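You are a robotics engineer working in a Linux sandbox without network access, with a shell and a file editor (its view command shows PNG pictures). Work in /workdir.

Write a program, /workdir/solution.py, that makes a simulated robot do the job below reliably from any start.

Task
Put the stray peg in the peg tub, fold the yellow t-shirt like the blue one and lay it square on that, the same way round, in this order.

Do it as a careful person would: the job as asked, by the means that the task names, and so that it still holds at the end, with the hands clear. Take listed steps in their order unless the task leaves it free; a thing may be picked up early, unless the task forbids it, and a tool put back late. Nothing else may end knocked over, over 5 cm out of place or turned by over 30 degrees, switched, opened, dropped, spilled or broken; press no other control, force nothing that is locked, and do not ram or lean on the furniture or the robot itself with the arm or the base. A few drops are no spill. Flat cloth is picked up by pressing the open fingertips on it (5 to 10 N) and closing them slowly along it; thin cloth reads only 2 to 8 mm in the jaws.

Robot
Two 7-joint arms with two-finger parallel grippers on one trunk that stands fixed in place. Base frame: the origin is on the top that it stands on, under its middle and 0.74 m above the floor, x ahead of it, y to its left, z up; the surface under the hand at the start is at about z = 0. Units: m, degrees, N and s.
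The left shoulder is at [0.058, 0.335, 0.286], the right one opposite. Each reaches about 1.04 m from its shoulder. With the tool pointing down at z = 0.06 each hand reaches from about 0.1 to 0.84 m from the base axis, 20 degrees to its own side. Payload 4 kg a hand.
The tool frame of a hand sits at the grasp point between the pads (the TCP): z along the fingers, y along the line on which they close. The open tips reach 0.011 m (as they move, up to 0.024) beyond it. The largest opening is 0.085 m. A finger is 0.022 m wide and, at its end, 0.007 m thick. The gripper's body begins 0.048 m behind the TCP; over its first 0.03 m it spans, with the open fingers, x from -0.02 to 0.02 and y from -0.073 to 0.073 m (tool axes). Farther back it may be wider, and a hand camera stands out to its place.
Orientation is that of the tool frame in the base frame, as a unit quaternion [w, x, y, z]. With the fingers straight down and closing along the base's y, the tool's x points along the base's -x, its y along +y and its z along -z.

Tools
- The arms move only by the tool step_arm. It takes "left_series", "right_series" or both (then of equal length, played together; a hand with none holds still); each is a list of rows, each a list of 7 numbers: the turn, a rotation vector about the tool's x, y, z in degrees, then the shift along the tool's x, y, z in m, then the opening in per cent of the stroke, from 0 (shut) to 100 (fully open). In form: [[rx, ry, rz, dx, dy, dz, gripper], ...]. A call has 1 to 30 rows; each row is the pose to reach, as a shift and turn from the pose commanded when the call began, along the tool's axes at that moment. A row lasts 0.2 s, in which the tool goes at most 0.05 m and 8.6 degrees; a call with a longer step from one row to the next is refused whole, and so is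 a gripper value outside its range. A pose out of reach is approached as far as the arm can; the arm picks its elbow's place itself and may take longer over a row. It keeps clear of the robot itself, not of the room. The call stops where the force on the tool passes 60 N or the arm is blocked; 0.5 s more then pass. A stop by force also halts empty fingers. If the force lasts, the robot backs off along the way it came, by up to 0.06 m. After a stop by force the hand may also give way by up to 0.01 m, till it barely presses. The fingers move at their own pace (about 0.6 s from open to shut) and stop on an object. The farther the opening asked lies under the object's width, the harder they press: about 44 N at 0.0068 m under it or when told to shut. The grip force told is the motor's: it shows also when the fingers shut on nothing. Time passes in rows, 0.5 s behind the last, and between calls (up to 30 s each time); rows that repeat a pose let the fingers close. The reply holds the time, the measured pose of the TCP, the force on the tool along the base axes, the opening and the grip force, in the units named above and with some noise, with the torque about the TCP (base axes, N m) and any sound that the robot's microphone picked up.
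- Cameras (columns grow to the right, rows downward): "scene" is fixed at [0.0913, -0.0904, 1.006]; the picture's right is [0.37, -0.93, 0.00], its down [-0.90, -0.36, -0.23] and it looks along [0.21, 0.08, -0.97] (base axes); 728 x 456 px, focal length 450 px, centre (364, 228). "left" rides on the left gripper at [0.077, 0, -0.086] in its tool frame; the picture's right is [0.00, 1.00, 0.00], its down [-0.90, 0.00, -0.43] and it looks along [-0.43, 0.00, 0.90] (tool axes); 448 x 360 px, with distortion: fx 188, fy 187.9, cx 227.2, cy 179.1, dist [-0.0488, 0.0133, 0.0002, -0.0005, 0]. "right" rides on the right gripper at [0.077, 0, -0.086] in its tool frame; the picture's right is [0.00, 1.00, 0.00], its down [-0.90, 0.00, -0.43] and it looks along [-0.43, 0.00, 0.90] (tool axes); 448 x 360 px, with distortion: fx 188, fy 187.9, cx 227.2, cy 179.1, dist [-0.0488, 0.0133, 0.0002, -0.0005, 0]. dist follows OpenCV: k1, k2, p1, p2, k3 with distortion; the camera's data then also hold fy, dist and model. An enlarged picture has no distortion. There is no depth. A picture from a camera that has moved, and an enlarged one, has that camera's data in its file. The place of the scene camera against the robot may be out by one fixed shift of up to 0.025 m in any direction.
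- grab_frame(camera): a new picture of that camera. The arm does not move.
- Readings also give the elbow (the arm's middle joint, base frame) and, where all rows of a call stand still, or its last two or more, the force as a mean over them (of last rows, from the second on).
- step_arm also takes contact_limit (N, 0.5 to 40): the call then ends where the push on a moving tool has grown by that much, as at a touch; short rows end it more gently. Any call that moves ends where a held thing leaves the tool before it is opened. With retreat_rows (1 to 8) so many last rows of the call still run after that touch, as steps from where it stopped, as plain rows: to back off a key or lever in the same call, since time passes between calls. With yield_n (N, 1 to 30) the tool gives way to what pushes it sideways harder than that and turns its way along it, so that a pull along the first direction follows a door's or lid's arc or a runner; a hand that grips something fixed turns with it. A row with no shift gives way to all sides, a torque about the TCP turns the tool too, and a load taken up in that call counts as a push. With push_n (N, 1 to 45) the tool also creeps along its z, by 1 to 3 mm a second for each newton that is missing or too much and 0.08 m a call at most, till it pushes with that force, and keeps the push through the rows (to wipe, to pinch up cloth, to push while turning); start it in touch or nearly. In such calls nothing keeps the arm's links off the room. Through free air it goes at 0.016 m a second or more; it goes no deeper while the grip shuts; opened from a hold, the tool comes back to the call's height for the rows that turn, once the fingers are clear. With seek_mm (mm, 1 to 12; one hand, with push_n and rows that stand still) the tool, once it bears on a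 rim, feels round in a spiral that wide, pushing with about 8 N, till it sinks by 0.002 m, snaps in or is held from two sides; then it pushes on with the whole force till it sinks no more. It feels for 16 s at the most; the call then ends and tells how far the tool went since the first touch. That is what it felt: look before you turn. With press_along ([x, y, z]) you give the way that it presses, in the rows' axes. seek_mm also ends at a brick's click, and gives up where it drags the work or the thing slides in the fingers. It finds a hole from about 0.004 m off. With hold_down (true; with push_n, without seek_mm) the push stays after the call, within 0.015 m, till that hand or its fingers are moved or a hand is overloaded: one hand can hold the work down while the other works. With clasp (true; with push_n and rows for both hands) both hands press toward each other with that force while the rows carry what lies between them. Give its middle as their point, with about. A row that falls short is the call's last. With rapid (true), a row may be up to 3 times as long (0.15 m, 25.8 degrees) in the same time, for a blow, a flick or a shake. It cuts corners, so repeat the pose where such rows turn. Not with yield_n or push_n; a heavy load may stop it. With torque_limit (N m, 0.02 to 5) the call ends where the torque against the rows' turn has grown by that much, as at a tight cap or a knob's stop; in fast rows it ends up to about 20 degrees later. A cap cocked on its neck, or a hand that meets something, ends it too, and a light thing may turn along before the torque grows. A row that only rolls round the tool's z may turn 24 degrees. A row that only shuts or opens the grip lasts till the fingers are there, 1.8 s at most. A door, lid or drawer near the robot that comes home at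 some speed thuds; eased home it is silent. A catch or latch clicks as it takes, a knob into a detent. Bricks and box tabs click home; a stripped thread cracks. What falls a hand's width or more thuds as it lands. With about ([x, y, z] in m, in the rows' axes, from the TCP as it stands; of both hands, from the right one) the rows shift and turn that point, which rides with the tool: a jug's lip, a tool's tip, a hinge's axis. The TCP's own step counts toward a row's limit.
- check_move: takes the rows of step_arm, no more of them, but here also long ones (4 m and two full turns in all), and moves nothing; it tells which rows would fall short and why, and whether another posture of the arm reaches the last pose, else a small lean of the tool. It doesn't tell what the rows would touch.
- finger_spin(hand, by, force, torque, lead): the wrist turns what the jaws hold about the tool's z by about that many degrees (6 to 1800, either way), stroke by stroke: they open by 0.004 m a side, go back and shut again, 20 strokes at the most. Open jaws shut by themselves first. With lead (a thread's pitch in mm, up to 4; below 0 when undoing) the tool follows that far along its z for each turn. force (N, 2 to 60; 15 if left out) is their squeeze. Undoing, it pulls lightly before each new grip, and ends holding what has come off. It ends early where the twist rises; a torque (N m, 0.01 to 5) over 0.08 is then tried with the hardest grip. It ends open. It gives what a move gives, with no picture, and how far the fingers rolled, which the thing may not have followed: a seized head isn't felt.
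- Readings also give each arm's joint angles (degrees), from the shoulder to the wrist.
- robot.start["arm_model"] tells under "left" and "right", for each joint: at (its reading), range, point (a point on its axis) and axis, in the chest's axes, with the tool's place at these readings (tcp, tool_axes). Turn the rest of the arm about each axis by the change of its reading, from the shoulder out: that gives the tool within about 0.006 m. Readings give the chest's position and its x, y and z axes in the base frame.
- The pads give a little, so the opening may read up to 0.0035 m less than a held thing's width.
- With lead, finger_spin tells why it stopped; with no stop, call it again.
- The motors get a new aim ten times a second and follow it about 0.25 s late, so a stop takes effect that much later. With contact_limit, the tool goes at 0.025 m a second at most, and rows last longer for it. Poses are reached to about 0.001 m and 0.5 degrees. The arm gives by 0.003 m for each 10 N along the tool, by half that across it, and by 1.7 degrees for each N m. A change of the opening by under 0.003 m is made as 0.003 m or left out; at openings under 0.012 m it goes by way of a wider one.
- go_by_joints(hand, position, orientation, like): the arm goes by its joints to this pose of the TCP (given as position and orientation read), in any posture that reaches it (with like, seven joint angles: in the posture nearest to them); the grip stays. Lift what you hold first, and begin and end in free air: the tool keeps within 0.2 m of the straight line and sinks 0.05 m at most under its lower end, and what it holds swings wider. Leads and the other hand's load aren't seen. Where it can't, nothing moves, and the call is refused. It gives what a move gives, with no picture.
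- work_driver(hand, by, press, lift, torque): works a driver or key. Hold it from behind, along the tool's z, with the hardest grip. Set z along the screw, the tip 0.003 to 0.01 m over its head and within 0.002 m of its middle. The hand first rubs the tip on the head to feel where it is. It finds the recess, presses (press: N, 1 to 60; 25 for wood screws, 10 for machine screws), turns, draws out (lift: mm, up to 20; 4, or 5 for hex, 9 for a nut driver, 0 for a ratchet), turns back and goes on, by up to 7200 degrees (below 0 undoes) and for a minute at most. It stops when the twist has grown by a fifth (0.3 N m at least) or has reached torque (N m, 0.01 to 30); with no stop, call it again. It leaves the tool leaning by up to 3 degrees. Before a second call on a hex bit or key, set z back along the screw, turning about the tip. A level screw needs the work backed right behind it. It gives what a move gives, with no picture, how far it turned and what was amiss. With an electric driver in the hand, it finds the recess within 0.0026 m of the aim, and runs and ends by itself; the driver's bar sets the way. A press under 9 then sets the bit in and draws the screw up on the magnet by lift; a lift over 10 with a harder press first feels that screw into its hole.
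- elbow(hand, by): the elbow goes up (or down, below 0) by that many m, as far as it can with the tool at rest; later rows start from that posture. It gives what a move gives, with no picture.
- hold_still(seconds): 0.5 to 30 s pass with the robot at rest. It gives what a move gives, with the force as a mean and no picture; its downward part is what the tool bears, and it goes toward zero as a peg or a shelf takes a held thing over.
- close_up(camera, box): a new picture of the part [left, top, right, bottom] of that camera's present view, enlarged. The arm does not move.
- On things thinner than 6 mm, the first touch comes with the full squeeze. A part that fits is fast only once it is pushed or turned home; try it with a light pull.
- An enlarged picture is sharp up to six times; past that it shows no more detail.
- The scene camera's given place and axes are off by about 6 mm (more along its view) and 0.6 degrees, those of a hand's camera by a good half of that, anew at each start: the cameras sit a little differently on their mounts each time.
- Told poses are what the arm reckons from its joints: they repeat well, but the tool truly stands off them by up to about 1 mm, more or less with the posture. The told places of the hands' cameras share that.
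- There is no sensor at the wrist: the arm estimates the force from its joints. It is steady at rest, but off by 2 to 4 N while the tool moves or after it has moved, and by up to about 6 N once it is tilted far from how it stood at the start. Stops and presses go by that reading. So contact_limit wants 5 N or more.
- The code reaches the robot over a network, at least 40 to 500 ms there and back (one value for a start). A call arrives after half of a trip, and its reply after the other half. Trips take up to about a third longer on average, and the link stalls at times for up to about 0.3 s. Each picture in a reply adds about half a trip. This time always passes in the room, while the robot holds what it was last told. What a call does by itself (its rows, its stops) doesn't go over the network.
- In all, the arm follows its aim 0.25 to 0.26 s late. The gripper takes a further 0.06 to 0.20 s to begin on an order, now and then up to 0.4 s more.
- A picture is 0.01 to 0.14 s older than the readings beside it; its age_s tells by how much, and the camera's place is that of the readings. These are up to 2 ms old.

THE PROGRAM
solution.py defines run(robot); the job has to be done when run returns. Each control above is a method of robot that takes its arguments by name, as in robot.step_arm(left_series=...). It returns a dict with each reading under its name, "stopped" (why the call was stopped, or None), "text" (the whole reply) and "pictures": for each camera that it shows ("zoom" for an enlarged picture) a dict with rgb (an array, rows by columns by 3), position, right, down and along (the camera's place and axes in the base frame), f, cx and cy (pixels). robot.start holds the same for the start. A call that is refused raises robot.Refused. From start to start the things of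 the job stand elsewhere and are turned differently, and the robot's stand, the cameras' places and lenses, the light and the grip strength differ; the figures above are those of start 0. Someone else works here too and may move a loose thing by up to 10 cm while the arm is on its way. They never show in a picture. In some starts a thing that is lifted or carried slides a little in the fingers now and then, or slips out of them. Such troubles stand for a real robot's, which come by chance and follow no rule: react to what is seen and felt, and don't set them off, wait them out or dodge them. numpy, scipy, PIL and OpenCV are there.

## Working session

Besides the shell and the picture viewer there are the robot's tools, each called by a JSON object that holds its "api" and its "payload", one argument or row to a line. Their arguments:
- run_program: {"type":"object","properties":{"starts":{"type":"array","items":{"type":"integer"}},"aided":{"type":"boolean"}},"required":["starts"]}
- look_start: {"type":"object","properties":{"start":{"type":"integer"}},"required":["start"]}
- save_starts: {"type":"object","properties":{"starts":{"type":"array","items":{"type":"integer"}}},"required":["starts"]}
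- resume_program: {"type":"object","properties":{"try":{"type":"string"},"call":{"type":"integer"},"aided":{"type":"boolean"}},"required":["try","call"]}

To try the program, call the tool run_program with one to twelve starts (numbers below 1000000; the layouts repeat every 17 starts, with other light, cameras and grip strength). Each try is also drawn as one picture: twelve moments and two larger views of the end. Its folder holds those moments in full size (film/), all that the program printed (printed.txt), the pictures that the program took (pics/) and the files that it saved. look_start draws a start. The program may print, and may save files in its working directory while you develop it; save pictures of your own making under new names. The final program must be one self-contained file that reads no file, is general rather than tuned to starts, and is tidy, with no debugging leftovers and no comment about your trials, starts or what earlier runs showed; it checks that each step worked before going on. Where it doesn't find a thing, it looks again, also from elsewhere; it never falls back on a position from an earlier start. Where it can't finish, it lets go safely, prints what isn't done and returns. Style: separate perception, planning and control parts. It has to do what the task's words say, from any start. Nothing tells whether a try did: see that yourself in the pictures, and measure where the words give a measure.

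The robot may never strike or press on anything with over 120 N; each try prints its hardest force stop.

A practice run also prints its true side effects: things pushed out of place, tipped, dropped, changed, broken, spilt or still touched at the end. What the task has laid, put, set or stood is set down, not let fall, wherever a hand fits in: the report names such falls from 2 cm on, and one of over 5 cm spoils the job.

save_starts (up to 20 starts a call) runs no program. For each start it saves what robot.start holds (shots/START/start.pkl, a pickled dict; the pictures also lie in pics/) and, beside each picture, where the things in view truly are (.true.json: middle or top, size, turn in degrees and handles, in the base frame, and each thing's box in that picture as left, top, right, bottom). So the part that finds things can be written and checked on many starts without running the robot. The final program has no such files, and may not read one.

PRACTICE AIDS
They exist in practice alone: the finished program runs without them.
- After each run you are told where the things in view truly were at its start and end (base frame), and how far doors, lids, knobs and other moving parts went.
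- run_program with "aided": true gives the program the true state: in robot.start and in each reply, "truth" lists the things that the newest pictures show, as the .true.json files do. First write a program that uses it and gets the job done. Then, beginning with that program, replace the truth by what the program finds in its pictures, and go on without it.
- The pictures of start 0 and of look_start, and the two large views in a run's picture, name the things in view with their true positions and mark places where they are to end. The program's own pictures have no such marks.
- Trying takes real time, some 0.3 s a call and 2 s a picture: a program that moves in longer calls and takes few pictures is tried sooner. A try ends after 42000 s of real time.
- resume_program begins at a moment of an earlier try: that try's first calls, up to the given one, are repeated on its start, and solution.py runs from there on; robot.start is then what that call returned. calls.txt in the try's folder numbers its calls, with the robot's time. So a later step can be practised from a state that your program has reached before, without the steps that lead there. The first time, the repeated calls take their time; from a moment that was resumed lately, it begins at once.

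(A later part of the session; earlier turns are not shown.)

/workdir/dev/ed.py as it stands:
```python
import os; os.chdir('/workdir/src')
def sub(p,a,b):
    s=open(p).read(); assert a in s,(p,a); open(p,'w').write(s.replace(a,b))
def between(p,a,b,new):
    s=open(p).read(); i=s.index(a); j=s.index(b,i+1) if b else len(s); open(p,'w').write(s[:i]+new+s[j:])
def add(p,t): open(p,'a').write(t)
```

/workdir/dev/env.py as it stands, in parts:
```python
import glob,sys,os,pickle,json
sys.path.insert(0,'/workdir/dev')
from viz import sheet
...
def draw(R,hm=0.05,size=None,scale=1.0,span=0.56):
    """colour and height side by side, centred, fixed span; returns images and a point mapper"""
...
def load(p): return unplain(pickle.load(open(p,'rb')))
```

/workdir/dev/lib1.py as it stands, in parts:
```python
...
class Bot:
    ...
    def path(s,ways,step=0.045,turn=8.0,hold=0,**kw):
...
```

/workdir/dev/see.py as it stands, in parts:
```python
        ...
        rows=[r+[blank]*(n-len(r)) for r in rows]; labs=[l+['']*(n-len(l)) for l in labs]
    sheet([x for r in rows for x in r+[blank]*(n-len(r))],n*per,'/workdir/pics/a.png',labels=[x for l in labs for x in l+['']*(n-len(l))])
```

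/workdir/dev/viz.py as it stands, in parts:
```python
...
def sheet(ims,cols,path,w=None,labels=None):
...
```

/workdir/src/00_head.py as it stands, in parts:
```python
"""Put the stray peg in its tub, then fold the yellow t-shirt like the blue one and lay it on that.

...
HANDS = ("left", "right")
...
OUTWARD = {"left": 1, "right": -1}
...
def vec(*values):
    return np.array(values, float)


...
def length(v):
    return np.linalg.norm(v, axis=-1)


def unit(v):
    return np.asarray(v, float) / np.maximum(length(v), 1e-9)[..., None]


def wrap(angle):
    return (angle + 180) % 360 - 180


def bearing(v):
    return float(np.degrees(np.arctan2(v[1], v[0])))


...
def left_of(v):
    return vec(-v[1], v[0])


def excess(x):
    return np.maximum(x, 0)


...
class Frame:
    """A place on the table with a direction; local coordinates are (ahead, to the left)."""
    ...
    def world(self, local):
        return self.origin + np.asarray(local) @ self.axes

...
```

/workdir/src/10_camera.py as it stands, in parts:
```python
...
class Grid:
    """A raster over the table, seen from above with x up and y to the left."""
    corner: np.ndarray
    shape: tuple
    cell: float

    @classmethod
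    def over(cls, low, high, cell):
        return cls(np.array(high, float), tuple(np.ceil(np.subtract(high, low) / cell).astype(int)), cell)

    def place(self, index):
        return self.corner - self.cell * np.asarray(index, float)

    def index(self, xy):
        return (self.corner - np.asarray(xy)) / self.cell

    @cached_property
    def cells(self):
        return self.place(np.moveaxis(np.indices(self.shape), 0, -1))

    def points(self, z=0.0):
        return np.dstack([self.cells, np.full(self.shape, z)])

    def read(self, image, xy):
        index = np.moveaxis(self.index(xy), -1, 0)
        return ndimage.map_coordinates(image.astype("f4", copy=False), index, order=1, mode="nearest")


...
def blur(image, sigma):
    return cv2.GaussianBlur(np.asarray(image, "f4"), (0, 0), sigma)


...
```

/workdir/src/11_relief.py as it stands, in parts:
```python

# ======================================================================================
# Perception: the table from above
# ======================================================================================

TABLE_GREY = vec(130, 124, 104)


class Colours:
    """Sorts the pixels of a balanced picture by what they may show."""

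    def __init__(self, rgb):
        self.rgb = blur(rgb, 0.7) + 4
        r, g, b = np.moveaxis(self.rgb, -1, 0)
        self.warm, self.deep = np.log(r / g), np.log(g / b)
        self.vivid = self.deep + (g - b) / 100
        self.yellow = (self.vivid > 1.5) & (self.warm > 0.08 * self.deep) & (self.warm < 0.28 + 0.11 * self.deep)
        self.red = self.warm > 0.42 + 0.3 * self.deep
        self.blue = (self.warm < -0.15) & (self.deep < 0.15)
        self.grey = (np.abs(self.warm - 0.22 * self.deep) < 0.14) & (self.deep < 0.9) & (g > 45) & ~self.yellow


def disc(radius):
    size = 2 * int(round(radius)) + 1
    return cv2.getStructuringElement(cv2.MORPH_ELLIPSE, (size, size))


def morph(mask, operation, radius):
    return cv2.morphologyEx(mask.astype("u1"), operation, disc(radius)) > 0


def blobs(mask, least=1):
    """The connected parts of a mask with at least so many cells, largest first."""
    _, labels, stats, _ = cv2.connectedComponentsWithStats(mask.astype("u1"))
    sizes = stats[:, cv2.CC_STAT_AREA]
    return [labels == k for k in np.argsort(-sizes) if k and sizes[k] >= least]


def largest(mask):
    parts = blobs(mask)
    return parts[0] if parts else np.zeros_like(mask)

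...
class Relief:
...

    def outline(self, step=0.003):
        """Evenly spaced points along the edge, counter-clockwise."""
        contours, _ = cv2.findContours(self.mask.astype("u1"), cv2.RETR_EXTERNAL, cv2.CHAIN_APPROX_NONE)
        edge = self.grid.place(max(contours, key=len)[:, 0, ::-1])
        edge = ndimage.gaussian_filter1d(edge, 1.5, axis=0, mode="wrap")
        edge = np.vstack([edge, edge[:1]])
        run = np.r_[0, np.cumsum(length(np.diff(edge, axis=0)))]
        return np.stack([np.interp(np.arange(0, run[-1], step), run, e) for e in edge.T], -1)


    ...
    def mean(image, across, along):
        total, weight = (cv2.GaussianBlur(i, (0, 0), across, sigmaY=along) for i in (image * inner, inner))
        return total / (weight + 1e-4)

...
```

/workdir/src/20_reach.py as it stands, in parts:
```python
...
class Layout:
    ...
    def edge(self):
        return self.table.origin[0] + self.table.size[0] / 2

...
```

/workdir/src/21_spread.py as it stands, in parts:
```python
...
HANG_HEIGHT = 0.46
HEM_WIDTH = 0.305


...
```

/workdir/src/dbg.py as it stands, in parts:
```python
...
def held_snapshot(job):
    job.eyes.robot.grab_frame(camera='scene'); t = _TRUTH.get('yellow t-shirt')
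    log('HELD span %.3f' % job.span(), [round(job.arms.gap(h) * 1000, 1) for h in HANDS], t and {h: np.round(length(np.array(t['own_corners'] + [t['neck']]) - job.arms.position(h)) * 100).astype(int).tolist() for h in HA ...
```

```bash
cd /workdir; cat > /tmp/p.py <<'EOF'
import sys; sys.path.insert(0,'/workdir/dev')
from ed import *
open('13_shirt.py','w').write('''

# ======================================================================================
# Perception: how the shirt lies
# ======================================================================================

SHIRT_LENGTH, HEM_WIDTH = 0.41, 0.305
# The left half of the flat shirt's outline: the origin is between the collar's tips, x points from the hem to there.
PATTERN = {"hem": [(-SHIRT_LENGTH, 0), (-SHIRT_LENGTH, HEM_WIDTH / 2)],
           "side": [(-SHIRT_LENGTH, HEM_WIDTH / 2), (-0.185, 0.156)],
           "sleeve": [(-0.172, 0.19), (-0.1, 0.228), (-0.04, 0.135)],
           "shoulder": [(-0.04, 0.135), (0, 0.052), (-0.008, 0)]}
LANDMARKS = {"hem": vec(-SHIRT_LENGTH, HEM_WIDTH / 2), "sleeve": vec(-0.1, 0.228)}
STEP = 0.003


@dataclass
class Spot:
    """A place on the shirt's edge to pinch, with the direction from there into the cloth."""
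    xy: np.ndarray
    inward: np.ndarray
    merit: float = 0.0
    index: int = 0


def edge_spots(relief):
    """Every point of the outline, with a merit that is high at thin, sharp corners."""
    grid, outline = relief.grid, relief.outline
    mask = relief.mask.astype("f4")
    reach = 0.016 / grid.cell
    cover = blur(mask, reach)
    thickness = grid.read(blur(np.clip(relief.height, 0, 0.05) * mask, reach), outline) / grid.read(cover, outline)
    inward = unit(np.stack([-grid.read(g, outline) for g in np.gradient(cover)], -1))
    sharp = 0.5 - grid.read(cover, outline)
    exposed = 0.5 - grid.read(blur(mask, 2.5 * reach), outline)
    merit = 2 * sharp + 2 * exposed - excess(thickness - 0.006) / 0.03
    inset = np.clip(0.03 * sharp, 0.003, 0.01)[:, None]
    return [Spot(*values) for values in zip(outline + inset * inward, inward, merit, itertools.count())]


def corners(relief):
    """The best corners of the outline, best first."""
    found = []
    for spot in sorted(edge_spots(relief), key=lambda s: -s.merit):
        if len(found) < 9 and all(length(spot.xy - other.xy) > 0.055 for other in found):
            found.append(spot)
    return found


def along_polyline(points, step):
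    points = np.asarray(points, float)
    run = np.r_[0, np.cumsum(length(np.diff(points, axis=0)))]
    return np.stack([np.interp(np.arange(step / 2, run[-1], step), run, e) for e in points.T], -1)


def edge_distance(relief):
    """The distance from the outline for each cell, below zero on the cloth."""
    inside, outside = (ndimage.distance_transform_edt(m) for m in (relief.mask, ~relief.mask))
    return blur(outside - inside, 1) * relief.grid.cell


@dataclass
class Fit(Frame):
    """The pattern laid over the shirt; matches tells what share of each of its parts lies on the outline."""
    matches: dict
    misfit: float


def fit_pattern(relief):
    parts = {(name, hand): along_polyline(line, 0.012) * (1, OUTWARD[hand]) for name, line in PATTERN.items() for hand in HANDS}
    points = np.vstack(list(parts.values()))
    weights = np.concatenate([np.full(len(p), 0.5 if name == "sleeve" else 1.0) for (name, _), p in parts.items()])
    distance = edge_distance(relief)

    def gaps(x, local=points):
        return relief.grid.read(distance, Frame(x[:2], 200 * x[2]).world(local + (0.19, 0)))

    def refined(x, scale):
        return least_squares(lambda y: weights * gaps(y), x, loss="cauchy", f_scale=scale, diff_step=None, max_nfev=12)

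    middle = relief.points.mean(0)
    rough = sorted((refined(np.r_[middle, angle / 200], 0.02) for angle in range(0, 360, 20)), key=lambda r: r.cost)
    x = min((refined(r.x, 0.005) for r in rough[:4]), key=lambda r: r.cost).x
    matches = {key: float((np.abs(gaps(x, p)) < 0.014).mean()) for key, p in parts.items()}
    misfit = float(np.average(np.minimum(np.abs(gaps(x)), 0.03), weights=weights))
    return Fit(Frame(x[:2], 200 * x[2]).world((0.19, 0)), float(wrap(200 * x[2])), matches, misfit)


def print_place(relief):
    """Where the print on the shirt's front shows, or None."""
    red = morph(Colours(relief.rgb).red & relief.mask, cv2.MORPH_OPEN, 2)
    return relief.grid.cells[red].mean(0) if red.sum() * relief.grid.cell ** 2 > 0.0002 else None
''')
sub('21_spread.py',"HEM_WIDTH = 0.305\n","")
sub('11_relief.py',"    def outline(self, step=0.003):\n","    @cached_property\n    def outline(self):\n")
sub('11_relief.py',"np.arange(0, run[-1], step), run, e) for e in edge.T","np.arange(0, run[-1], STEP), run, e) for e in edge.T")
sub('13_shirt.py',"STEP = 0.003\n","")
sub('11_relief.py',"TABLE_GREY = vec(130, 124, 104)\n","TABLE_GREY = vec(130, 124, 104)\nSTEP = 0.003  # between the points of an outline\n")
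EOF
python3 /tmp/p.py; cd dev; cat > t10.py <<'EOF'
from env import *
import time
ims=[];labs=[]
for f in sorted(glob.glob('/workdir/runs/02[45]_*/look*.pkl')):
    d=load(f); R=d['relief']
    if R.area<0.085: continue
    t0=time.time(); F=fit_pattern(R); t=d['truth']['yellow t-shirt']; hm=np.mean(t['own_corners'][:2],0)[:2]
    tag=f.split('start')[1].replace('/look0','.')[:-4]
    e=sorted(min(length(F.world(LANDMARKS['hem']*(1,s))-vec(*c[:2])) for c in t['own_corners'][:2]) for s in (1,-1))
    print(tag,'area %.3f mis %.1f'%(R.area,F.misfit*1000),'dang %4.0f'%wrap(F.angle-bearing(vec(*t['neck'][:2])-hm)),'hem err',np.round(np.array(e)*100),np.round(list(F.matches.values()),1),'%.1fs'%(time.time()-t0))
    if F.misfit<0.011:
        a,b,px=draw(R,size=400)
        for line in PATTERN.values():
            for s in (1,-1): cv2.polylines(a,[np.array([px(p) for p in F.world(np.array(line)*(1,s))])],False,(255,255,255),1)
        ims.append(a); labs.append(tag)
sheet(ims,4,'/workdir/pics/a.png',labels=labs)
EOF
python3 t10.py | sort -k5 -n
```

```text
18.5 area 0.131 mis 4.7 dang   -4 hem err [1. 1.] [1.  1.  1.  1.  0.9 0.8 1.  1. ] 0.1s
29.5 area 0.132 mis 5.0 dang    0 hem err [1. 2.] [1.  1.  1.  1.  0.4 1.  1.  1. ] 0.1s
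29.4 area 0.127 mis 5.7 dang    3 hem err [1. 1.] [1.  1.  1.  1.  0.4 0.6 1.  1. ] 0.1s
25.4 area 0.135 mis 6.2 dang    1 hem err [0. 1.] [1.  1.  1.  1.  0.6 0.6 1.  0.4] 0.1s
24.5 area 0.120 mis 8.1 dang    2 hem err [4. 4.] [0.7 1.  0.9 1.  0.  0.2 1.  1. ] 0.1s
20.4 area 0.122 mis 8.4 dang    3 hem err [2. 3.] [0.8 0.9 0.9 0.8 0.8 0.9 0.  0.8] 0.1s
10.3 area 0.122 mis 9.5 dang    3 hem err [4. 5.] [0.  0.  0.9 1.  0.9 0.4 1.  1. ] 0.1s
24.3 area 0.125 mis 9.8 dang   -8 hem err [3. 4.] [0.5 1.  0.6 1.  0.6 0.2 1.  0.9] 0.1s
33.5 area 0.120 mis 10.1 dang    1 hem err [2. 3.] [1.  0.8 1.  0.5 0.8 0.7 0.  0.8] 0.1s
20.5 area 0.105 mis 12.8 dang  -95 hem err [ 1. 30.] [0.8 1.  1.  1.  0.2 0.  0.3 0. ] 0.1s
22.5 area 0.095 mis 12.9 dang    9 hem err [1. 1.] [1.  1.  1.  1.  0.3 0.2 0.  0. ] 0.1s
29.3 area 0.102 mis 13.1 dang   -7 hem err [1. 8.] [0.7 1.  0.  1.  0.  1.  0.6 0.8] 0.1s
25.5 area 0.113 mis 13.7 dang   -8 hem err [1. 4.] [0.9 0.5 0.9 0.5 0.6 0.9 0.  0. ] 0.1s
10.2 area 0.089 mis 13.9 dang   -5 hem err [1. 1.] [1.  1.  0.8 0.9 0.  0.  0.  0. ] 0.1s
26.4 area 0.107 mis 14.0 dang    6 hem err [3. 7.] [0.8 1.  0.2 1.  0.1 0.9 0.  0.6] 0.1s
18.4 area 0.105 mis 14.1 dang   22 hem err [ 2. 30.] [0.5 0.  1.  0.1 0.9 1.  1.  1. ] 0.1s
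25.3 area 0.103 mis 14.9 dang    3 hem err [1. 3.] [1.  0.6 1.  0.6 0.  0.2 0.2 0. ] 0.1s
31.5 area 0.113 mis 15.5 dang   15 hem err [ 9. 17.] [0.4 0.4 0.3 0.2 1.  0.8 1.  0.8] 0.1s
31.2 area 0.088 mis 16.1 dang  -19 hem err [11. 14.] [1.  0.  1.  0.3 0.5 0.  0.9 0. ] 0.1s
32.4 area 0.091 mis 16.1 dang  -42 hem err [ 3. 16.] [0.8 0.5 1.  0.4 0.  0.  0.1 0.7] 0.1s
24.4 area 0.104 mis 16.2 dang   -7 hem err [3. 5.] [0.8 1.  0.1 1.  0.1 0.  0.  0. ] 0.1s
20.2 area 0.088 mis 16.3 dang  -19 hem err [11. 15.] [0.9 0.  1.  0.3 0.4 0.  0.9 0. ] 0.1s
28.3 area 0.089 mis 16.6 dang   31 hem err [ 5. 34.] [0.  0.  0.7 0.1 1.  1.  1.  0.5] 0.1s
28.4 area 0.089 mis 16.6 dang   31 hem err [ 6. 34.] [0.  0.  0.7 0.1 1.  0.9 1.  0.6] 0.1s
31.3 area 0.096 mis 17.0 dang -137 hem err [26. 41.] [0.3 1.  0.6 0.6 0.  0.1 0.  0.6] 0.1s
31.4 area 0.098 mis 17.0 dang -135 hem err [25. 42.] [0.3 1.  0.6 0.6 0.  0.2 0.  0.5] 0.1s
20.3 area 0.092 mis 17.3 dang -142 hem err [27. 39.] [0.4 1.  0.6 0.5 0.  0.  0.1 0.8] 0.1s
26.5 area 0.094 mis 17.7 dang  163 hem err [30. 46.] [1.  0.1 0.6 0.3 1.  0.  0.6 0. ] 0.1s
32.3 area 0.090 mis 17.7 dang   26 hem err [ 2. 31.] [0.  0.  0.9 0.1 0.9 0.4 1.  0.2] 0.1s
18.3 area 0.094 mis 18.1 dang   30 hem err [ 8. 32.] [0.  0.  0.9 0.2 0.8 0.2 1.  0.2] 0.1s
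33.4 area 0.090 mis 18.2 dang -131 hem err [24. 33.] [0.2 1.  0.5 0.6 0.3 0.1 0.  0. ] 0.1s
22.4 area 0.093 mis 19.1 dang   73 hem err [ 5. 27.] [0.4 0.5 0.5 0.5 0.  0.  0.  0.5] 0.1s
28.5 area 0.092 mis 19.5 dang  -23 hem err [13. 17.] [0.7 0.3 0.  1.  0.  0.2 0.  0.2] 0.1s
32.5 area 0.089 mis 21.1 dang -121 hem err [27. 32.] [0.  0.  0.1 0.4 0.6 0.2 0.9 0.6] 0.1s
33.3 area 0.085 mis 21.3 dang    0 hem err [ 9. 12.] [0.6 0.5 0.8 0.1 0.  0.  0.  0. ] 0.1s
```

View /workdir/pics/a.png

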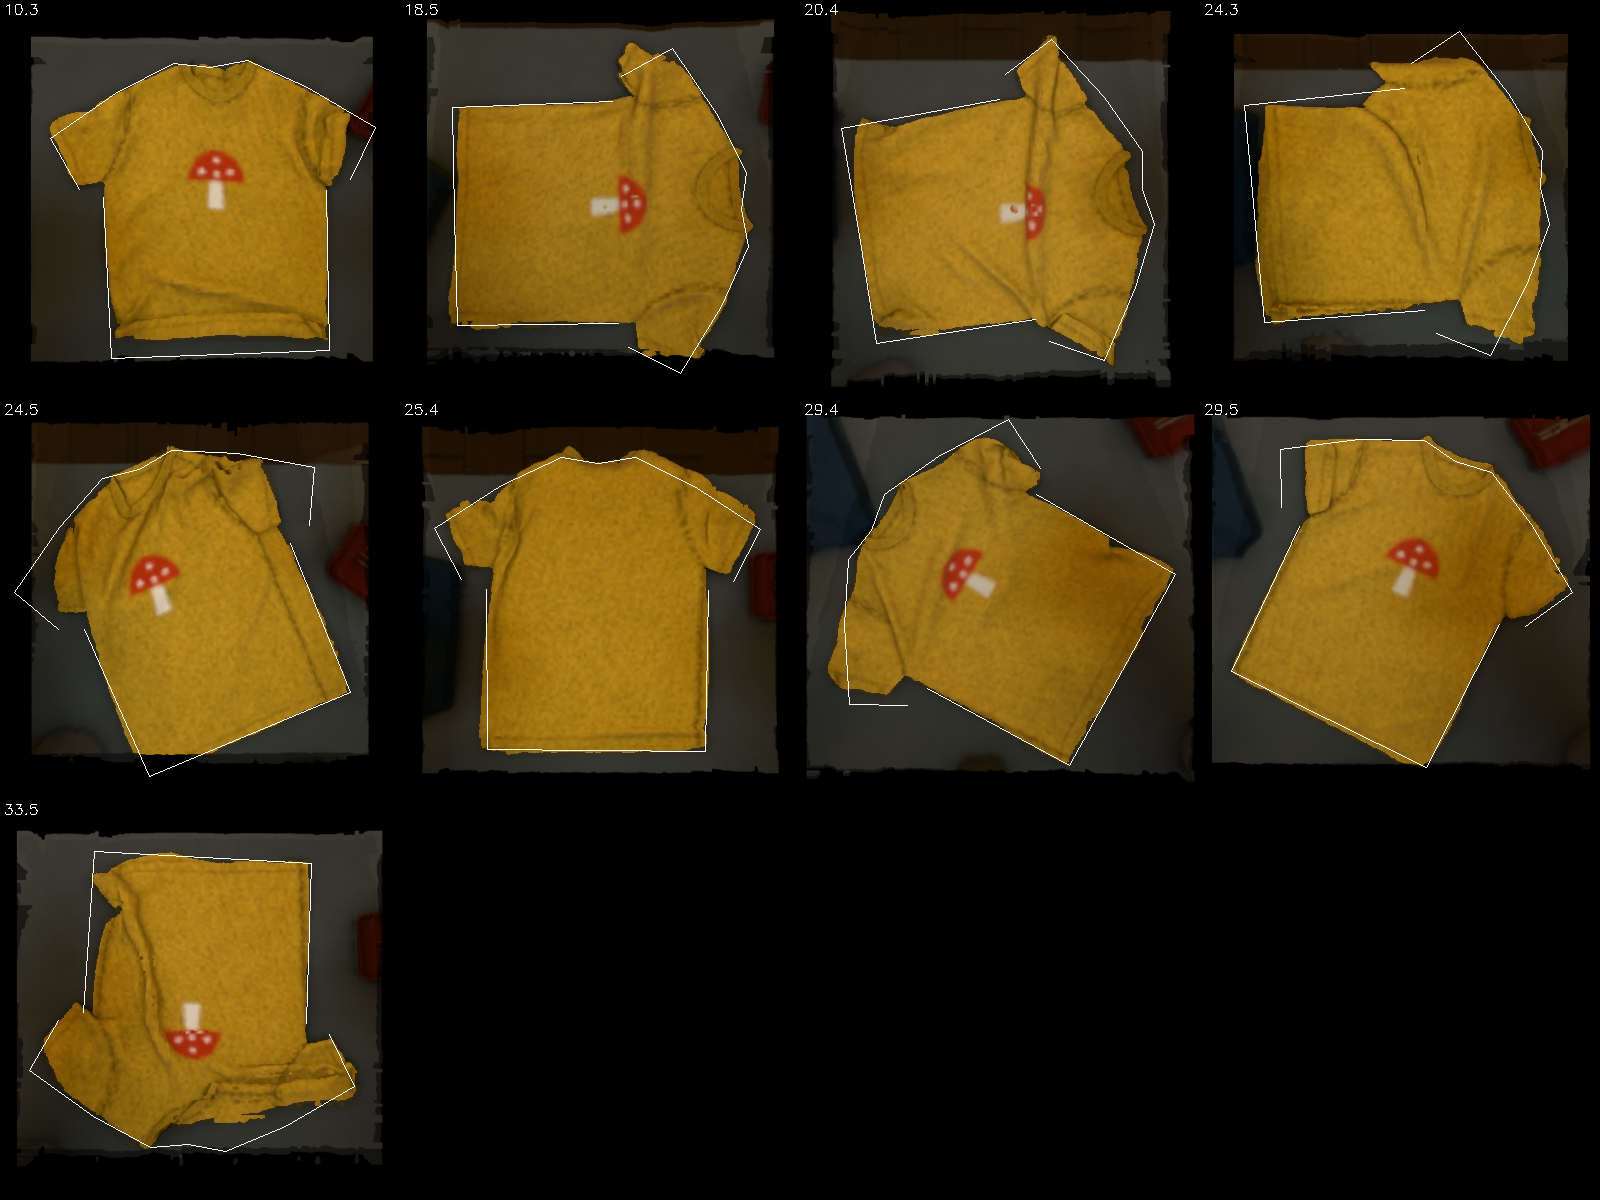

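```bash
cd /workdir/dev; cat > t11.py <<'EOF'
from env import *
rows=[]
for f in sorted(glob.glob('/workdir/runs/02[45]_*/look*.pkl')):
    d=load(f); R=d['relief']
    if R.area<0.04: continue
    t=d['truth']['yellow t-shirt']; H=np.array(t['own_corners'])[:2,:2]; tag=f.split('start')[1].replace('/look0','.')[:-4]
    O=R.outline; n=len(O); C=corners(R)
    for a,b in itertools.permutations(C,2):
        m=(b.index-a.index)%n; ch=length(O[a.index]-O[b.index])
        if not(0.2<ch<0.35 and m*STEP<1.35*ch): continue
        e=unit(O[b.index]-O[a.index]); P=O[(a.index+np.arange(m))%n]; dev=(P-O[a.index])@left_of(e)
        sa=O[(a.index-np.arange(5,40))%n]-O[a.index]; sb=O[(b.index+np.arange(5,40))%n]-O[b.index]
        an=[wrap(bearing(sa[-1])-bearing(e)),wrap(bearing(-e)-bearing(sb[-1]))]
        st=[np.abs(s@left_of(unit(s[-1]))).max() for s in (sa,sb)]
        err=min(max(length(a.xy-H[i]),length(b.xy-H[1-i])) for i in (0,1))
        th=np.median(R.grid.read(R.height,P+0.015*left_of(e)))
        if np.abs(dev).max()<0.04 or err<0.06: rows.append((err,f"{tag} err {err*100:3.0f} chord {ch:.3f} dev {dev.min()*1000:4.0f} {dev.max()*1000:3.0f} ang {an[0]:4.0f} {an[1]:4.0f} st {st[0]*1000:3.0f} {st[1]*1000:3.0f} th {th*1000:3.0f} m {a.merit:.1f} {b.merit:.1f} A {R.area:.3f}",ch,np.abs(dev).max(),min(a.merit,b.merit)))
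for r in sorted(rows):
    if r[0]<0.07 or (r[2]>0.26 and r[3]<0.03 and r[4]>0.2): print(r[1])
EOF
python3 t11.py
```

```text
22.2 err   1 chord 0.201 dev   -5  38 ang  121   89 st  16   4 th  14 m 0.4 0.7 A 0.061
29.4 err   1 chord 0.307 dev   -9   2 ang   90   88 st   5  11 th   6 m 0.8 0.8 A 0.127
11.2 err   1 chord 0.230 dev   -2  12 ang  114   97 st  13   7 th  30 m 0.4 0.5 A 0.066
33.5 err   1 chord 0.298 dev  -25   0 ang   88   85 st   3  32 th   7 m 0.8 0.6 A 0.120
10.2 err   1 chord 0.294 dev   -7   0 ang   93   96 st   4   2 th   5 m 0.7 0.7 A 0.089
29.2 err   1 chord 0.201 dev   -6  38 ang  138   87 st  15   4 th  16 m 0.3 0.7 A 0.080
32.2 err   1 chord 0.208 dev  -40   0 ang  120   65 st  29   8 th  14 m 0.2 0.5 A 0.059
20.5 err   1 chord 0.309 dev   -8   0 ang   93   91 st   5   2 th   7 m 0.6 0.7 A 0.105
22.5 err   1 chord 0.304 dev  -12   0 ang   88   90 st   5  17 th   5 m 0.5 0.7 A 0.095
25.3 err   1 chord 0.291 dev  -23   0 ang   91   92 st   6  18 th   6 m 0.5 0.7 A 0.103
20.4 err   1 chord 0.281 dev  -17   0 ang   90  106 st  14   9 th   6 m 0.7 0.4 A 0.122
18.5 err   1 chord 0.300 dev   -6   1 ang   94   86 st   2  10 th   4 m 0.7 0.6 A 0.131
25.4 err   1 chord 0.312 dev  -11   0 ang   89   93 st   4   4 th   5 m 0.6 0.7 A 0.135
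29.5 err   2 chord 0.293 dev  -10   0 ang   93   95 st   5   7 th   4 m 0.7 0.5 A 0.132
26.4 err   2 chord 0.242 dev   -6   6 ang  105   91 st   7  13 th   6 m 0.4 0.5 A 0.107
10.3 err   2 chord 0.294 dev   -3   6 ang   98   90 st   7   3 th  12 m 0.6 0.8 A 0.122
24.3 err   3 chord 0.302 dev  -22   0 ang   88   85 st   2   5 th   4 m 0.8 0.7 A 0.125
24.4 err   3 chord 0.281 dev  -14   1 ang   86   91 st   6   6 th   4 m 0.6 0.7 A 0.104
29.3 err   4 chord 0.265 dev   -7   8 ang   71   96 st   4   3 th   6 m 1.0 0.7 A 0.102
10.3 err   4 chord 0.300 dev  -62   0 ang   86  102 st   7   1 th  11 m 0.6 0.0 A 0.122
10.3 err   5 chord 0.309 dev  -58   2 ang  106   79 st   3   3 th  11 m 0.1 0.8 A 0.122
24.4 err   5 chord 0.220 dev   -8   1 ang   89  132 st   6  35 th   4 m 0.6 0.1 A 0.104
24.5 err   5 chord 0.211 dev   -2   2 ang  149   97 st  12   5 th   7 m 0.1 0.6 A 0.120
33.3 err   5 chord 0.220 dev  -43   0 ang   99   94 st  10   6 th   8 m -0.1 0.3 A 0.085
29.4 err   6 chord 0.245 dev   -6   4 ang   91  135 st   5  40 th   6 m 0.8 0.1 A 0.127
29.3 err   6 chord 0.206 dev   -7   8 ang   71  141 st   4  38 th   6 m 1.0 0.0 A 0.102
24.5 err   6 chord 0.308 dev  -31   0 ang   95   89 st   2   5 th   7 m 0.5 0.6 A 0.120
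29.2 err   6 chord 0.256 dev  -25  17 ang  123   80 st   8   4 th  16 m 0.1 0.7 A 0.080
22.3 err   6 chord 0.212 dev  -12   0 ang   71  105 st   8   2 th   3 m 0.6 0.3 A 0.081
31.5 err   6 chord 0.214 dev  -31   7 ang  109   91 st  10   4 th  16 m 0.4 0.3 A 0.113
18.5 err   6 chord 0.237 dev   -6   3 ang  140   87 st  38  10 th   4 m 0.1 0.6 A 0.131
31.2 err  12 chord 0.293 dev  -13   0 ang   86   81 st   4   8 th   4 m 0.7 0.6 A 0.088
20.2 err  13 chord 0.299 dev  -13   0 ang   85   80 st   7   7 th   5 m 0.7 0.6 A 0.088
32.4 err  18 chord 0.268 dev   -9  13 ang   58  179 st   9  15 th  16 m 0.8 0.4 A 0.091
28.4 err  18 chord 0.265 dev  -23  12 ang   45  172 st  10  13 th  16 m 0.9 0.3 A 0.089
28.3 err  22 chord 0.311 dev    0  18 ang  117  168 st  43  22 th  15 m 0.3 0.2 A 0.089
22.3 err  22 chord 0.262 dev   -6   3 ang -177   78 st  14  10 th   8 m 0.3 0.6 A 0.081
33.2 err  26 chord 0.288 dev  -23  22 ang   87 -179 st  12  10 th  13 m 0.9 0.2 A 0.066
22.3 err  27 chord 0.320 dev   -6  17 ang  174   78 st  15  10 th   8 m 0.2 0.6 A 0.081
26.5 err  27 chord 0.311 dev   -3   3 ang   90  110 st   4   3 th   6 m 0.6 0.6 A 0.094
29.3 err  28 chord 0.277 dev   -2  18 ang  174   75 st   8  10 th  13 m 0.4 1.0 A 0.102
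18.4 err  31 chord 0.302 dev   -4  28 ang  165   81 st  16   8 th  17 m 0.2 0.5 A 0.105
24.2 err  31 chord 0.310 dev   -9  29 ang  115   79 st   9  18 th  11 m 0.2 0.7 A 0.051
25.5 err  33 chord 0.271 dev  -24  11 ang   70  172 st  29  28 th   6 m 0.6 0.4 A 0.113
29.3 err  34 chord 0.336 dev   -2  19 ang -180   76 st  13  10 th  13 m 0.4 1.0 A 0.102
24.5 err  35 chord 0.346 dev   -8  11 ang   94  117 st   2   7 th   8 m 0.6 0.4 A 0.120
26.5 err  35 chord 0.260 dev   -5   9 ang  134   89 st   2   3 th  19 m 0.4 0.6 A 0.094
18.3 err  36 chord 0.293 dev  -28   0 ang   59  126 st  14   6 th   9 m 0.8 0.2 A 0.094
29.2 err  36 chord 0.280 dev  -28   4 ang   84   78 st   2  22 th  20 m 0.8 0.8 A 0.080
26.3 err  37 chord 0.308 dev  -25   0 ang   49  120 st   9   5 th  12 m 0.8 0.5 A 0.083
24.3 err  37 chord 0.312 dev  -23   1 ang   59  134 st  19   5 th   8 m 0.7 0.4 A 0.125
25.2 err  37 chord 0.297 dev   -3  24 ang  168   85 st  16  10 th  19 m 0.2 0.6 A 0.064
10.3 err  37 chord 0.293 dev  -26   2 ang  135   69 st   2  22 th   8 m 0.3 0.7 A 0.122
26.4 err  39 chord 0.317 dev   -4  14 ang  115   95 st   4  10 th  14 m 0.7 0.9 A 0.107
33.5 err  39 chord 0.304 dev   -7  24 ang  129   62 st   2  25 th  14 m 0.7 0.6 A 0.120
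20.4 err  40 chord 0.300 dev  -25   5 ang  139   52 st   5  21 th   9 m 0.4 0.9 A 0.122
29.4 err  40 chord 0.294 dev  -24   1 ang  138   67 st   5  21 th   8 m 0.2 0.5 A 0.127
28.3 err  40 chord 0.272 dev  -20   7 ang   76  136 st  26   4 th  10 m 0.6 0.4 A 0.089
28.4 err  40 chord 0.271 dev  -19   8 ang   75  136 st  26   4 th  10 m 0.6 0.4 A 0.089
25.3 err  40 chord 0.269 dev  -15   0 ang   92  112 st  30  15 th  16 m 0.6 0.4 A 0.103
28.5 err  42 chord 0.293 dev  -26   4 ang   55  141 st  20   5 th   7 m 0.6 0.3 A 0.092
```

```bash
cd /workdir; cat dev/e4.py dev/e5.py dev/e6.py; for r in 011 012 013 014 015 016 017 018; do echo $r $(grep -A30 "^def run" runs/${r}_start10/solution.py | md5sum | cut -c1-4) $(ls runs/${r}_start10/pics/*zoom.png | tail -4| xargs -n1 basename); grep truth runs/${r}_start10/log.txt | tail -1 | cut -c1-330; done; for e in 4 5 6 7; do md5sum < dev/e$e.py | cut -c1-4; done; python3 -c "
import json
for t in json.load(open('shots/10/pics/000_scene.true.json'))['things']:
    if 'shirt' in t['name']: print(t)"
```

```text
def run(robot):
    b=Bot(robot)
    gl=V(0.268,0.232); gr=V(0.59,0.192)
    sl=b.side_for('left',at(gl,0.1),110,prefer=20); sr=b.side_for('right',at(gr,0.1),90,prefer=0)
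    L=[dict(p=at(gl,0.1),side=sl,gap=0.04)]; R=[dict(p=at(gr,0.1),side=sr,gap=0.04)]
    L2=[dict(p=V(0.26,0.14,0.2),side=0),dict(p=V(0.235,0.15,0.47)),dict(p=V(0.22,0.29,0.47)),dict(p=V(0.22,0.29,0.46),rows=3),dict(p=V(0.22,0.24,0.40)),dict(p=V(0.22,0.05,0.21)),dict(p=V(0.22,-0.12,0.06),want=(0,15)),dict(p=V(0.22,-0.145,0.035),want=(0,25))]
    R2=[dict(p=V(0.575,0.12,0.17)),dict(p=V(0.545,0.15,0.43)),dict(p=V(0.53,0.29,0.43)),dict(p=V(0.53,0.29,0.42),rows=3),dict(p=V(0.53,0.24,0.36)),dict(p=V(0.53,0.05,0.17)),dict(p=V(0.53,-0.08,0.055),want=(0,15)),dict(p=V(0.53,-0.105,0.035),want=(0,25))]
    b.check(L+[dict(p=at(gl,0.03))]+L2,R+[dict(p=at(gr,0.03))]+R2)
    b.go(L,R,rapid=True,step=0.12)
    b.pinch({'left':(gl,easy_lean('left',at(gl,0.025))),'right':(gr,easy_lean('right',at(gr,0.025)))})
    b.pic('left'); b.pic('right')
    if not b.go(L2[:4],R2[:4]): return
    b.pic()
    if not b.go(L2[4:],R2[4:],step=0.04): return
    b.pic()
    b.go(**{h:[dict(gap=0.025,rows=3),dict(p=b.aim[h].p+V(0,-0.03,0.07),lean=b.aim[h].lean)] for h in HANDS})
    b.go(left=[dict(p=V(0.25,0.1,0.25)),dict(p=V(0.42,0.45,0.3))],right=[dict(p=V(0.5,-0.2,0.25)),dict(p=V(0.42,-0.25,0.3),side=0)],rapid=True,step=0.12)
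    b.pic('scene',[130,20,560,420])
def run(robot):
    b=Bot(robot)
    # open the flap by its sleeve
    g={'right':(V(0.305,0.003),V(0,-1))}
    b.hover(g,gap=0.05); b.pinch(g,z=0.032); b.pic('right')
    b.go(right=[dict(p=V(0.305,-0.03,0.09)),dict(p=V(0.3,-0.10,0.10)),dict(p=V(0.295,-0.16,0.04)),dict(gap=0.03),dict(p=V(0.3,-0.18,0.12))])
    g={'right':(V(0.585,-0.07),V(0,1))}
    b.hover(g,gap=0.04); b.pic('scene',[130,20,560,420]); b.pinch(g,z=0.032); b.pic('right')
    b.go(right=[dict(p=V(0.585,-0.09,0.06)),dict(p=V(0.59,-0.112,0.035)),dict(gap=0.03),dict(p=V(0.58,-0.12,0.12))])
    b.go(right=dict(p=V(0.42,-0.25,0.3),side=0),rapid=True,step=0.12)
    b.pic('scene',[130,20,560,420])
def run(robot):
    b=Bot(robot)
    b.go(right=dict(p=V(0.55,-0.1,0.2)))
    g={'left':(V(0.220,0.14),V(1,-0.3)/1.044),'right':(V(0.224,-0.075),V(1,0.3)/1.044)}
    b.hover(g,z=0.07,prefer={'left':60,'right':-60})
    qpinch(b,{h:(xy,V(0,0)) for h,(xy,n) in g.items()})
    b.pic('left'); b.pic('right')
    b.go(**{h:[dict(p=at(xy+V(0.05,0),0.15)),dict(p=at(xy+V(0.15,0),0.46))] for h,(xy,n) in g.items()})
    b.pic('scene',[130,20,560,420])
    b.go(**{h:[dict(p=at(xy+V(-0.03,0),0.46))] for h,(xy,n) in g.items()})
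    b.go(**{h:[dict(p=at(xy+V(0.0,0),0.36)),dict(p=at(xy+V(0.3,0),0.06)),dict(p=at(xy+V(0.345,0),0.03))] for h,(xy,n) in g.items()})
    b.pic('scene',[130,20,560,420])
    b.go(**{h:[dict(gap=0.03),dict(p=at(xy+V(0.36,0),0.12))] for h,(xy,n) in g.items()})
    look(b)
011 ad29 089_zoom.png 090_zoom.png 098_zoom.png 099_zoom.png
   truth left own [[0.198, -0.136, 0.002], [0.176, 0.167, 0.012], [0.421, 0.063, 0.005], [0.42, -0.095, 0.026]] neck [0.556, 0.023, 0.002] open 0.7 top 0.031 corners [[0.188, -0.137, 0.003], [0.532, -0.109, 0.013], [0.547, 0.119, 0.01], [0.176, 0.167, 0.012]]
012 3e95 113_zoom.png 114_zoom.png 120_zoom.png 121_zoom.png
   truth left own [[0.181, -0.019, 0.012], [0.171, 0.057, 0.033], [0.419, 0.057, 0.005], [0.427, -0.063, 0.006]] neck [0.554, 0.017, 0.002] open 0.48 top 0.039 corners [[0.153, 0.054, 0.009], [0.161, -0.062, 0.012], [0.55, -0.076, 0.01], [0.545, 0.113, 0.009]]
013 b260 138_zoom.png 140_zoom.png 146_zoom.png 147_zoom.png
   truth left own [[0.26, 0.391, 0.074], [0.248, 0.436, 0.07], [0.365, 0.444, 0.055], [0.34, 0.345, 0.061]] neck [0.289, 0.42, 0.05] open 0.24 top 0.092 corners [[0.244, 0.337, 0.066], [0.415, 0.311, 0.079], [0.433, 0.49, 0.059], [0.264, 0.509, 0.052]]
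014 a710 101_zoom.png 119_zoom.png 120_zoom.png
   truth left own [[0.195, -0.042, 0.008], [0.174, 0.04, 0.027], [0.422, 0.058, 0.005], [0.429, -0.063, 0.006]] neck [0.557, 0.015, 0.002] open 0.49 top 0.039 corners [[0.155, 0.074, 0.013], [0.178, -0.078, 0.014], [0.55, -0.076, 0.013], [0.55, 0.111, 0.009]]
015 5426 143_zoom.png 144_zoom.png 145_zoom.png 146_zoom.png
   truth left own [[0.292, 0.403, 0.044], [0.253, 0.507, 0.043], [0.307, 0.453, 0.061], [0.213, 0.328, 0.019]] neck [0.264, 0.431, 0.049] open 0.26 top 0.104 corners [[0.2, 0.319, 0.034], [0.406, 0.363, 0.053], [0.409, 0.503, 0.055], [0.251, 0.523, 0.048]]
016 4376 146_zoom.png 147_zoom.png 148_zoom.png 149_zoom.png
   truth left own [[0.269, 0.379, 0.043], [0.274, 0.448, 0.049], [0.385, 0.479, 0.053], [0.39, 0.304, 0.001]] neck [0.265, 0.42, 0.043] open 0.28 top 0.117 corners [[0.277, 0.313, 0.04], [0.405, 0.257, 0.007], [0.431, 0.47, 0.06], [0.247, 0.504, 0.055]]
017 2009 140_zoom.png 141_zoom.png 142_zoom.png 143_zoom.png
   truth left own [[0.184, 0.408, 0.044], [0.212, 0.506, 0.014], [0.318, 0.468, 0.067], [0.27, 0.395, 0.088]] neck [0.196, 0.437, 0.058] open 0.26 top 0.101 corners [[0.185, 0.34, 0.082], [0.355, 0.343, 0.06], [0.38, 0.525, 0.049], [0.209, 0.53, 0.012]]
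018 580f 147_zoom.png 148_zoom.png 149_zoom.png 150_zoom.png
   truth left own [[0.262, 0.363, 0.054], [0.286, 0.488, 0.046], [0.366, 0.445, 0.068], [0.309, 0.372, 0.074]] neck [0.248, 0.433, 0.043] open 0.28 top 0.082 corners [[0.236, 0.346, 0.059], [0.424, 0.314, 0.046], [0.456, 0.504, 0.065], [0.267, 0.528, 0.051]]
12b6
b1d5
0f63
580f
{'name': 'yellow t-shirt', 'centre': [0.465, 0.177, 0.022], 'corners': [[0.376, 0.221, 0.01], [0.478, 0.063, 0.02], [0.582, 0.124, 0.015], [0.533, 0.266, 0.002]], 'top_z': 0.07, 'own_corners': [[0.515, 0.192, 0.005], [0.498, 0.18, 0.002], [0.419, 0.227, 0.001], [0.562, 0.114, 0.001]], 'lies_open': 0.23, 'neck': [0.425, 0.125, 0.002], 'box': [196, 106, 328, 229]}
{'name': 'folded blue t-shirt', 'centre': [0.316, 0.416, 0.031], 'size': [0.189, 0.229, 0.021], 'yaw': 84.0, 'tilt': 0, 'foot_top_z': [0.021, 0.042], 'box': [32, 197, 164, 336]}
{'name': 'folded green t-shirt', 'centre': [0.318, 0.43, 0.01], 'size': [0.189, 0.229, 0.021], 'yaw': 81.0, 'tilt': 0, 'foot_top_z': [-0.002, 0.022], 'box': [113, 206, 167, 336]}
```

```bash
cd /workdir; for r in 011 012 014 016; do echo "# $r"; grep -A40 "^def run" runs/${r}_start10/solution.py; done; cd dev; python3 - <<'EOF'
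from viz import *
fs=['011_start10/pics/098_zoom.png','012_start10/pics/113_zoom.png','014_start10/pics/119_zoom.png','016_start10/pics/132_zoom.png','018_start10/pics/149_zoom.png','018_start10/pics/150_zoom.png']
import os,glob
print([os.path.basename(f) for f in sorted(glob.glob('/workdir/runs/016_start10/pics/*zoom.png'))])
ims=[cv2.imread('/workdir/runs/'+f) for f in fs]; sheet([i for i in ims if i is not None],3,'/workdir/pics/a.png',w=480)
EOF
```

```text
# 011
def run(robot):
    b=Bot(robot)
    grip(b,{'left':(V(0.226,0.145),-40),'right':(V(0.230,-0.116),40)},prefer={'left':30,'right':-30})
    b.go(left=[dict(p=V(0.225,0.15,0.07)),dict(p=V(0.205,0.168,0.05)),dict(p=V(0.2,0.17,0.03))],right=[dict(p=V(0.225,-0.12,0.07)),dict(p=V(0.205,-0.126,0.05)),dict(p=V(0.2,-0.128,0.03))])
    release(b,HANDS); look(b)
    a,c=V(0.435,0.212),V(0.445,0.03)
    b.go(right=dict(p=V(0.4,-0.22,0.3)),rapid=True,step=0.12)
    grip(b,{'left':(a,90)},prefer={'left':0})
    b.go(left=arc(a,c,0.06)); release(b,['left']); look(b)
# 012
def run(robot):
    b=Bot(robot)
    a,c=V(0.187,0.155),V(0.175,0.052)
    l=unit(SHOULDER['left'][:2]-a)*10
    grip(b,{'left':(a,35)},prefer={'left':-50},leans={'left':l},z=0.0245); b.pic('left')
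    b.go(left=arc(a,c,0.045)); release(b,['left'])
    a,c=V(0.40,-0.148),V(0.41,0.0)
    b.go(left=dict(p=V(0.4,0.25,0.3),side=0),rapid=True,step=0.12)
    grip(b,{'right':(a,90)},prefer={'right':0})
    b.go(right=arc(a,c,0.06)); release(b,['right']); look(b,x=0.38)
    a,c=V(0.205,-0.135),V(0.19,-0.025)
    grip(b,{'right':(a,70)},prefer={'right':0})
    b.go(right=arc(a,c,0.045)); release(b,['right']); look(b,x=0.38)
# 014
def run(robot):
    b=Bot(robot)
    b.st=robot.hold_still(seconds=8); b.note('held')
    a,c=V(0.205,0.152),V(0.20,0.055)
    grip(b,{'left':(a,90)},prefer={'left':0},leans={'left':V(-5,0)},z=0.024)
    b.go(left=arc(a,c,0.04)); release(b,['left'])
    a,c=V(0.40,-0.148),V(0.41,0.0)
    b.go(left=dict(p=V(0.4,0.25,0.3),side=0),rapid=True,step=0.12)
    grip(b,{'right':(a,90)},prefer={'right':0})
    b.go(right=arc(a,c,0.06)); release(b,['right'])
    a,c=V(0.212,-0.130),V(0.20,-0.03)
    grip(b,{'right':(a,85)},prefer={'right':0})
    b.go(right=arc(a,c,0.04)); release(b,['right']); look(b,x=0.36)
    b.st=robot.hold_still(seconds=8); b.note('held')
# 016
def run(robot):
    b=Bot(robot)
    a=V(0.455,0.095)
    b.go(right=dict(p=V(0.4,-0.22,0.3)),rapid=True,step=0.12)
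    b.go(left=dict(p=at(a,0.12),side=-180,gap=0.075),rapid=True,step=0.12)
    l=V(0,-4)
    b.go(left=[dict(p=at(a,0.045),lean=l),dict(p=at(a,0.02),lean=l,rows=3),dict(p=at(a,0.0245),lean=l,gap=0,rows=7)]); b.pic('left')
    b.go(left=[dict(p=V(0.455,0.06,0.12)),dict(p=V(0.455,-0.03,0.22)),dict(p=V(0.45,0.0,0.28))]); b.pic('scene',[180,20,500,300])
    ax=heading(-6); n=perp(ax); P=V(0.316,0.416)
    b.go(left=[dict(p=at(P-n*0.10+ax*0.02,0.29),side=-6)],hold=2)
    b.pic('scene',[80,60,400,340])
    P=P+ax*0.02
    b.go(left=[dict(p=at(P-n*0.095,0.235)),dict(p=at(P-n*0.0,0.16),step=0.03),dict(p=at(P+n*0.07,0.095),step=0.03),dict(p=at(P+n*0.085,0.075),step=0.03)])
    release(b,['left'],gap=0.04,shift={'left':n*0.01})
    look(b,yc=0.27,x=0.38)
    b.pic('left',[150,70,300,190]); b.pic('right',[60,70,210,190])
['131_zoom.png', '139_zoom.png', '142_zoom.png', '146_zoom.png', '147_zoom.png', '148_zoom.png', '149_zoom.png'][ WARN:0@0.023] global loadsave.cpp:275 findDecoder imread_('/workdir/runs/016_start10/pics/132_zoom.png'): can't open/read file: check file path/integrity
```

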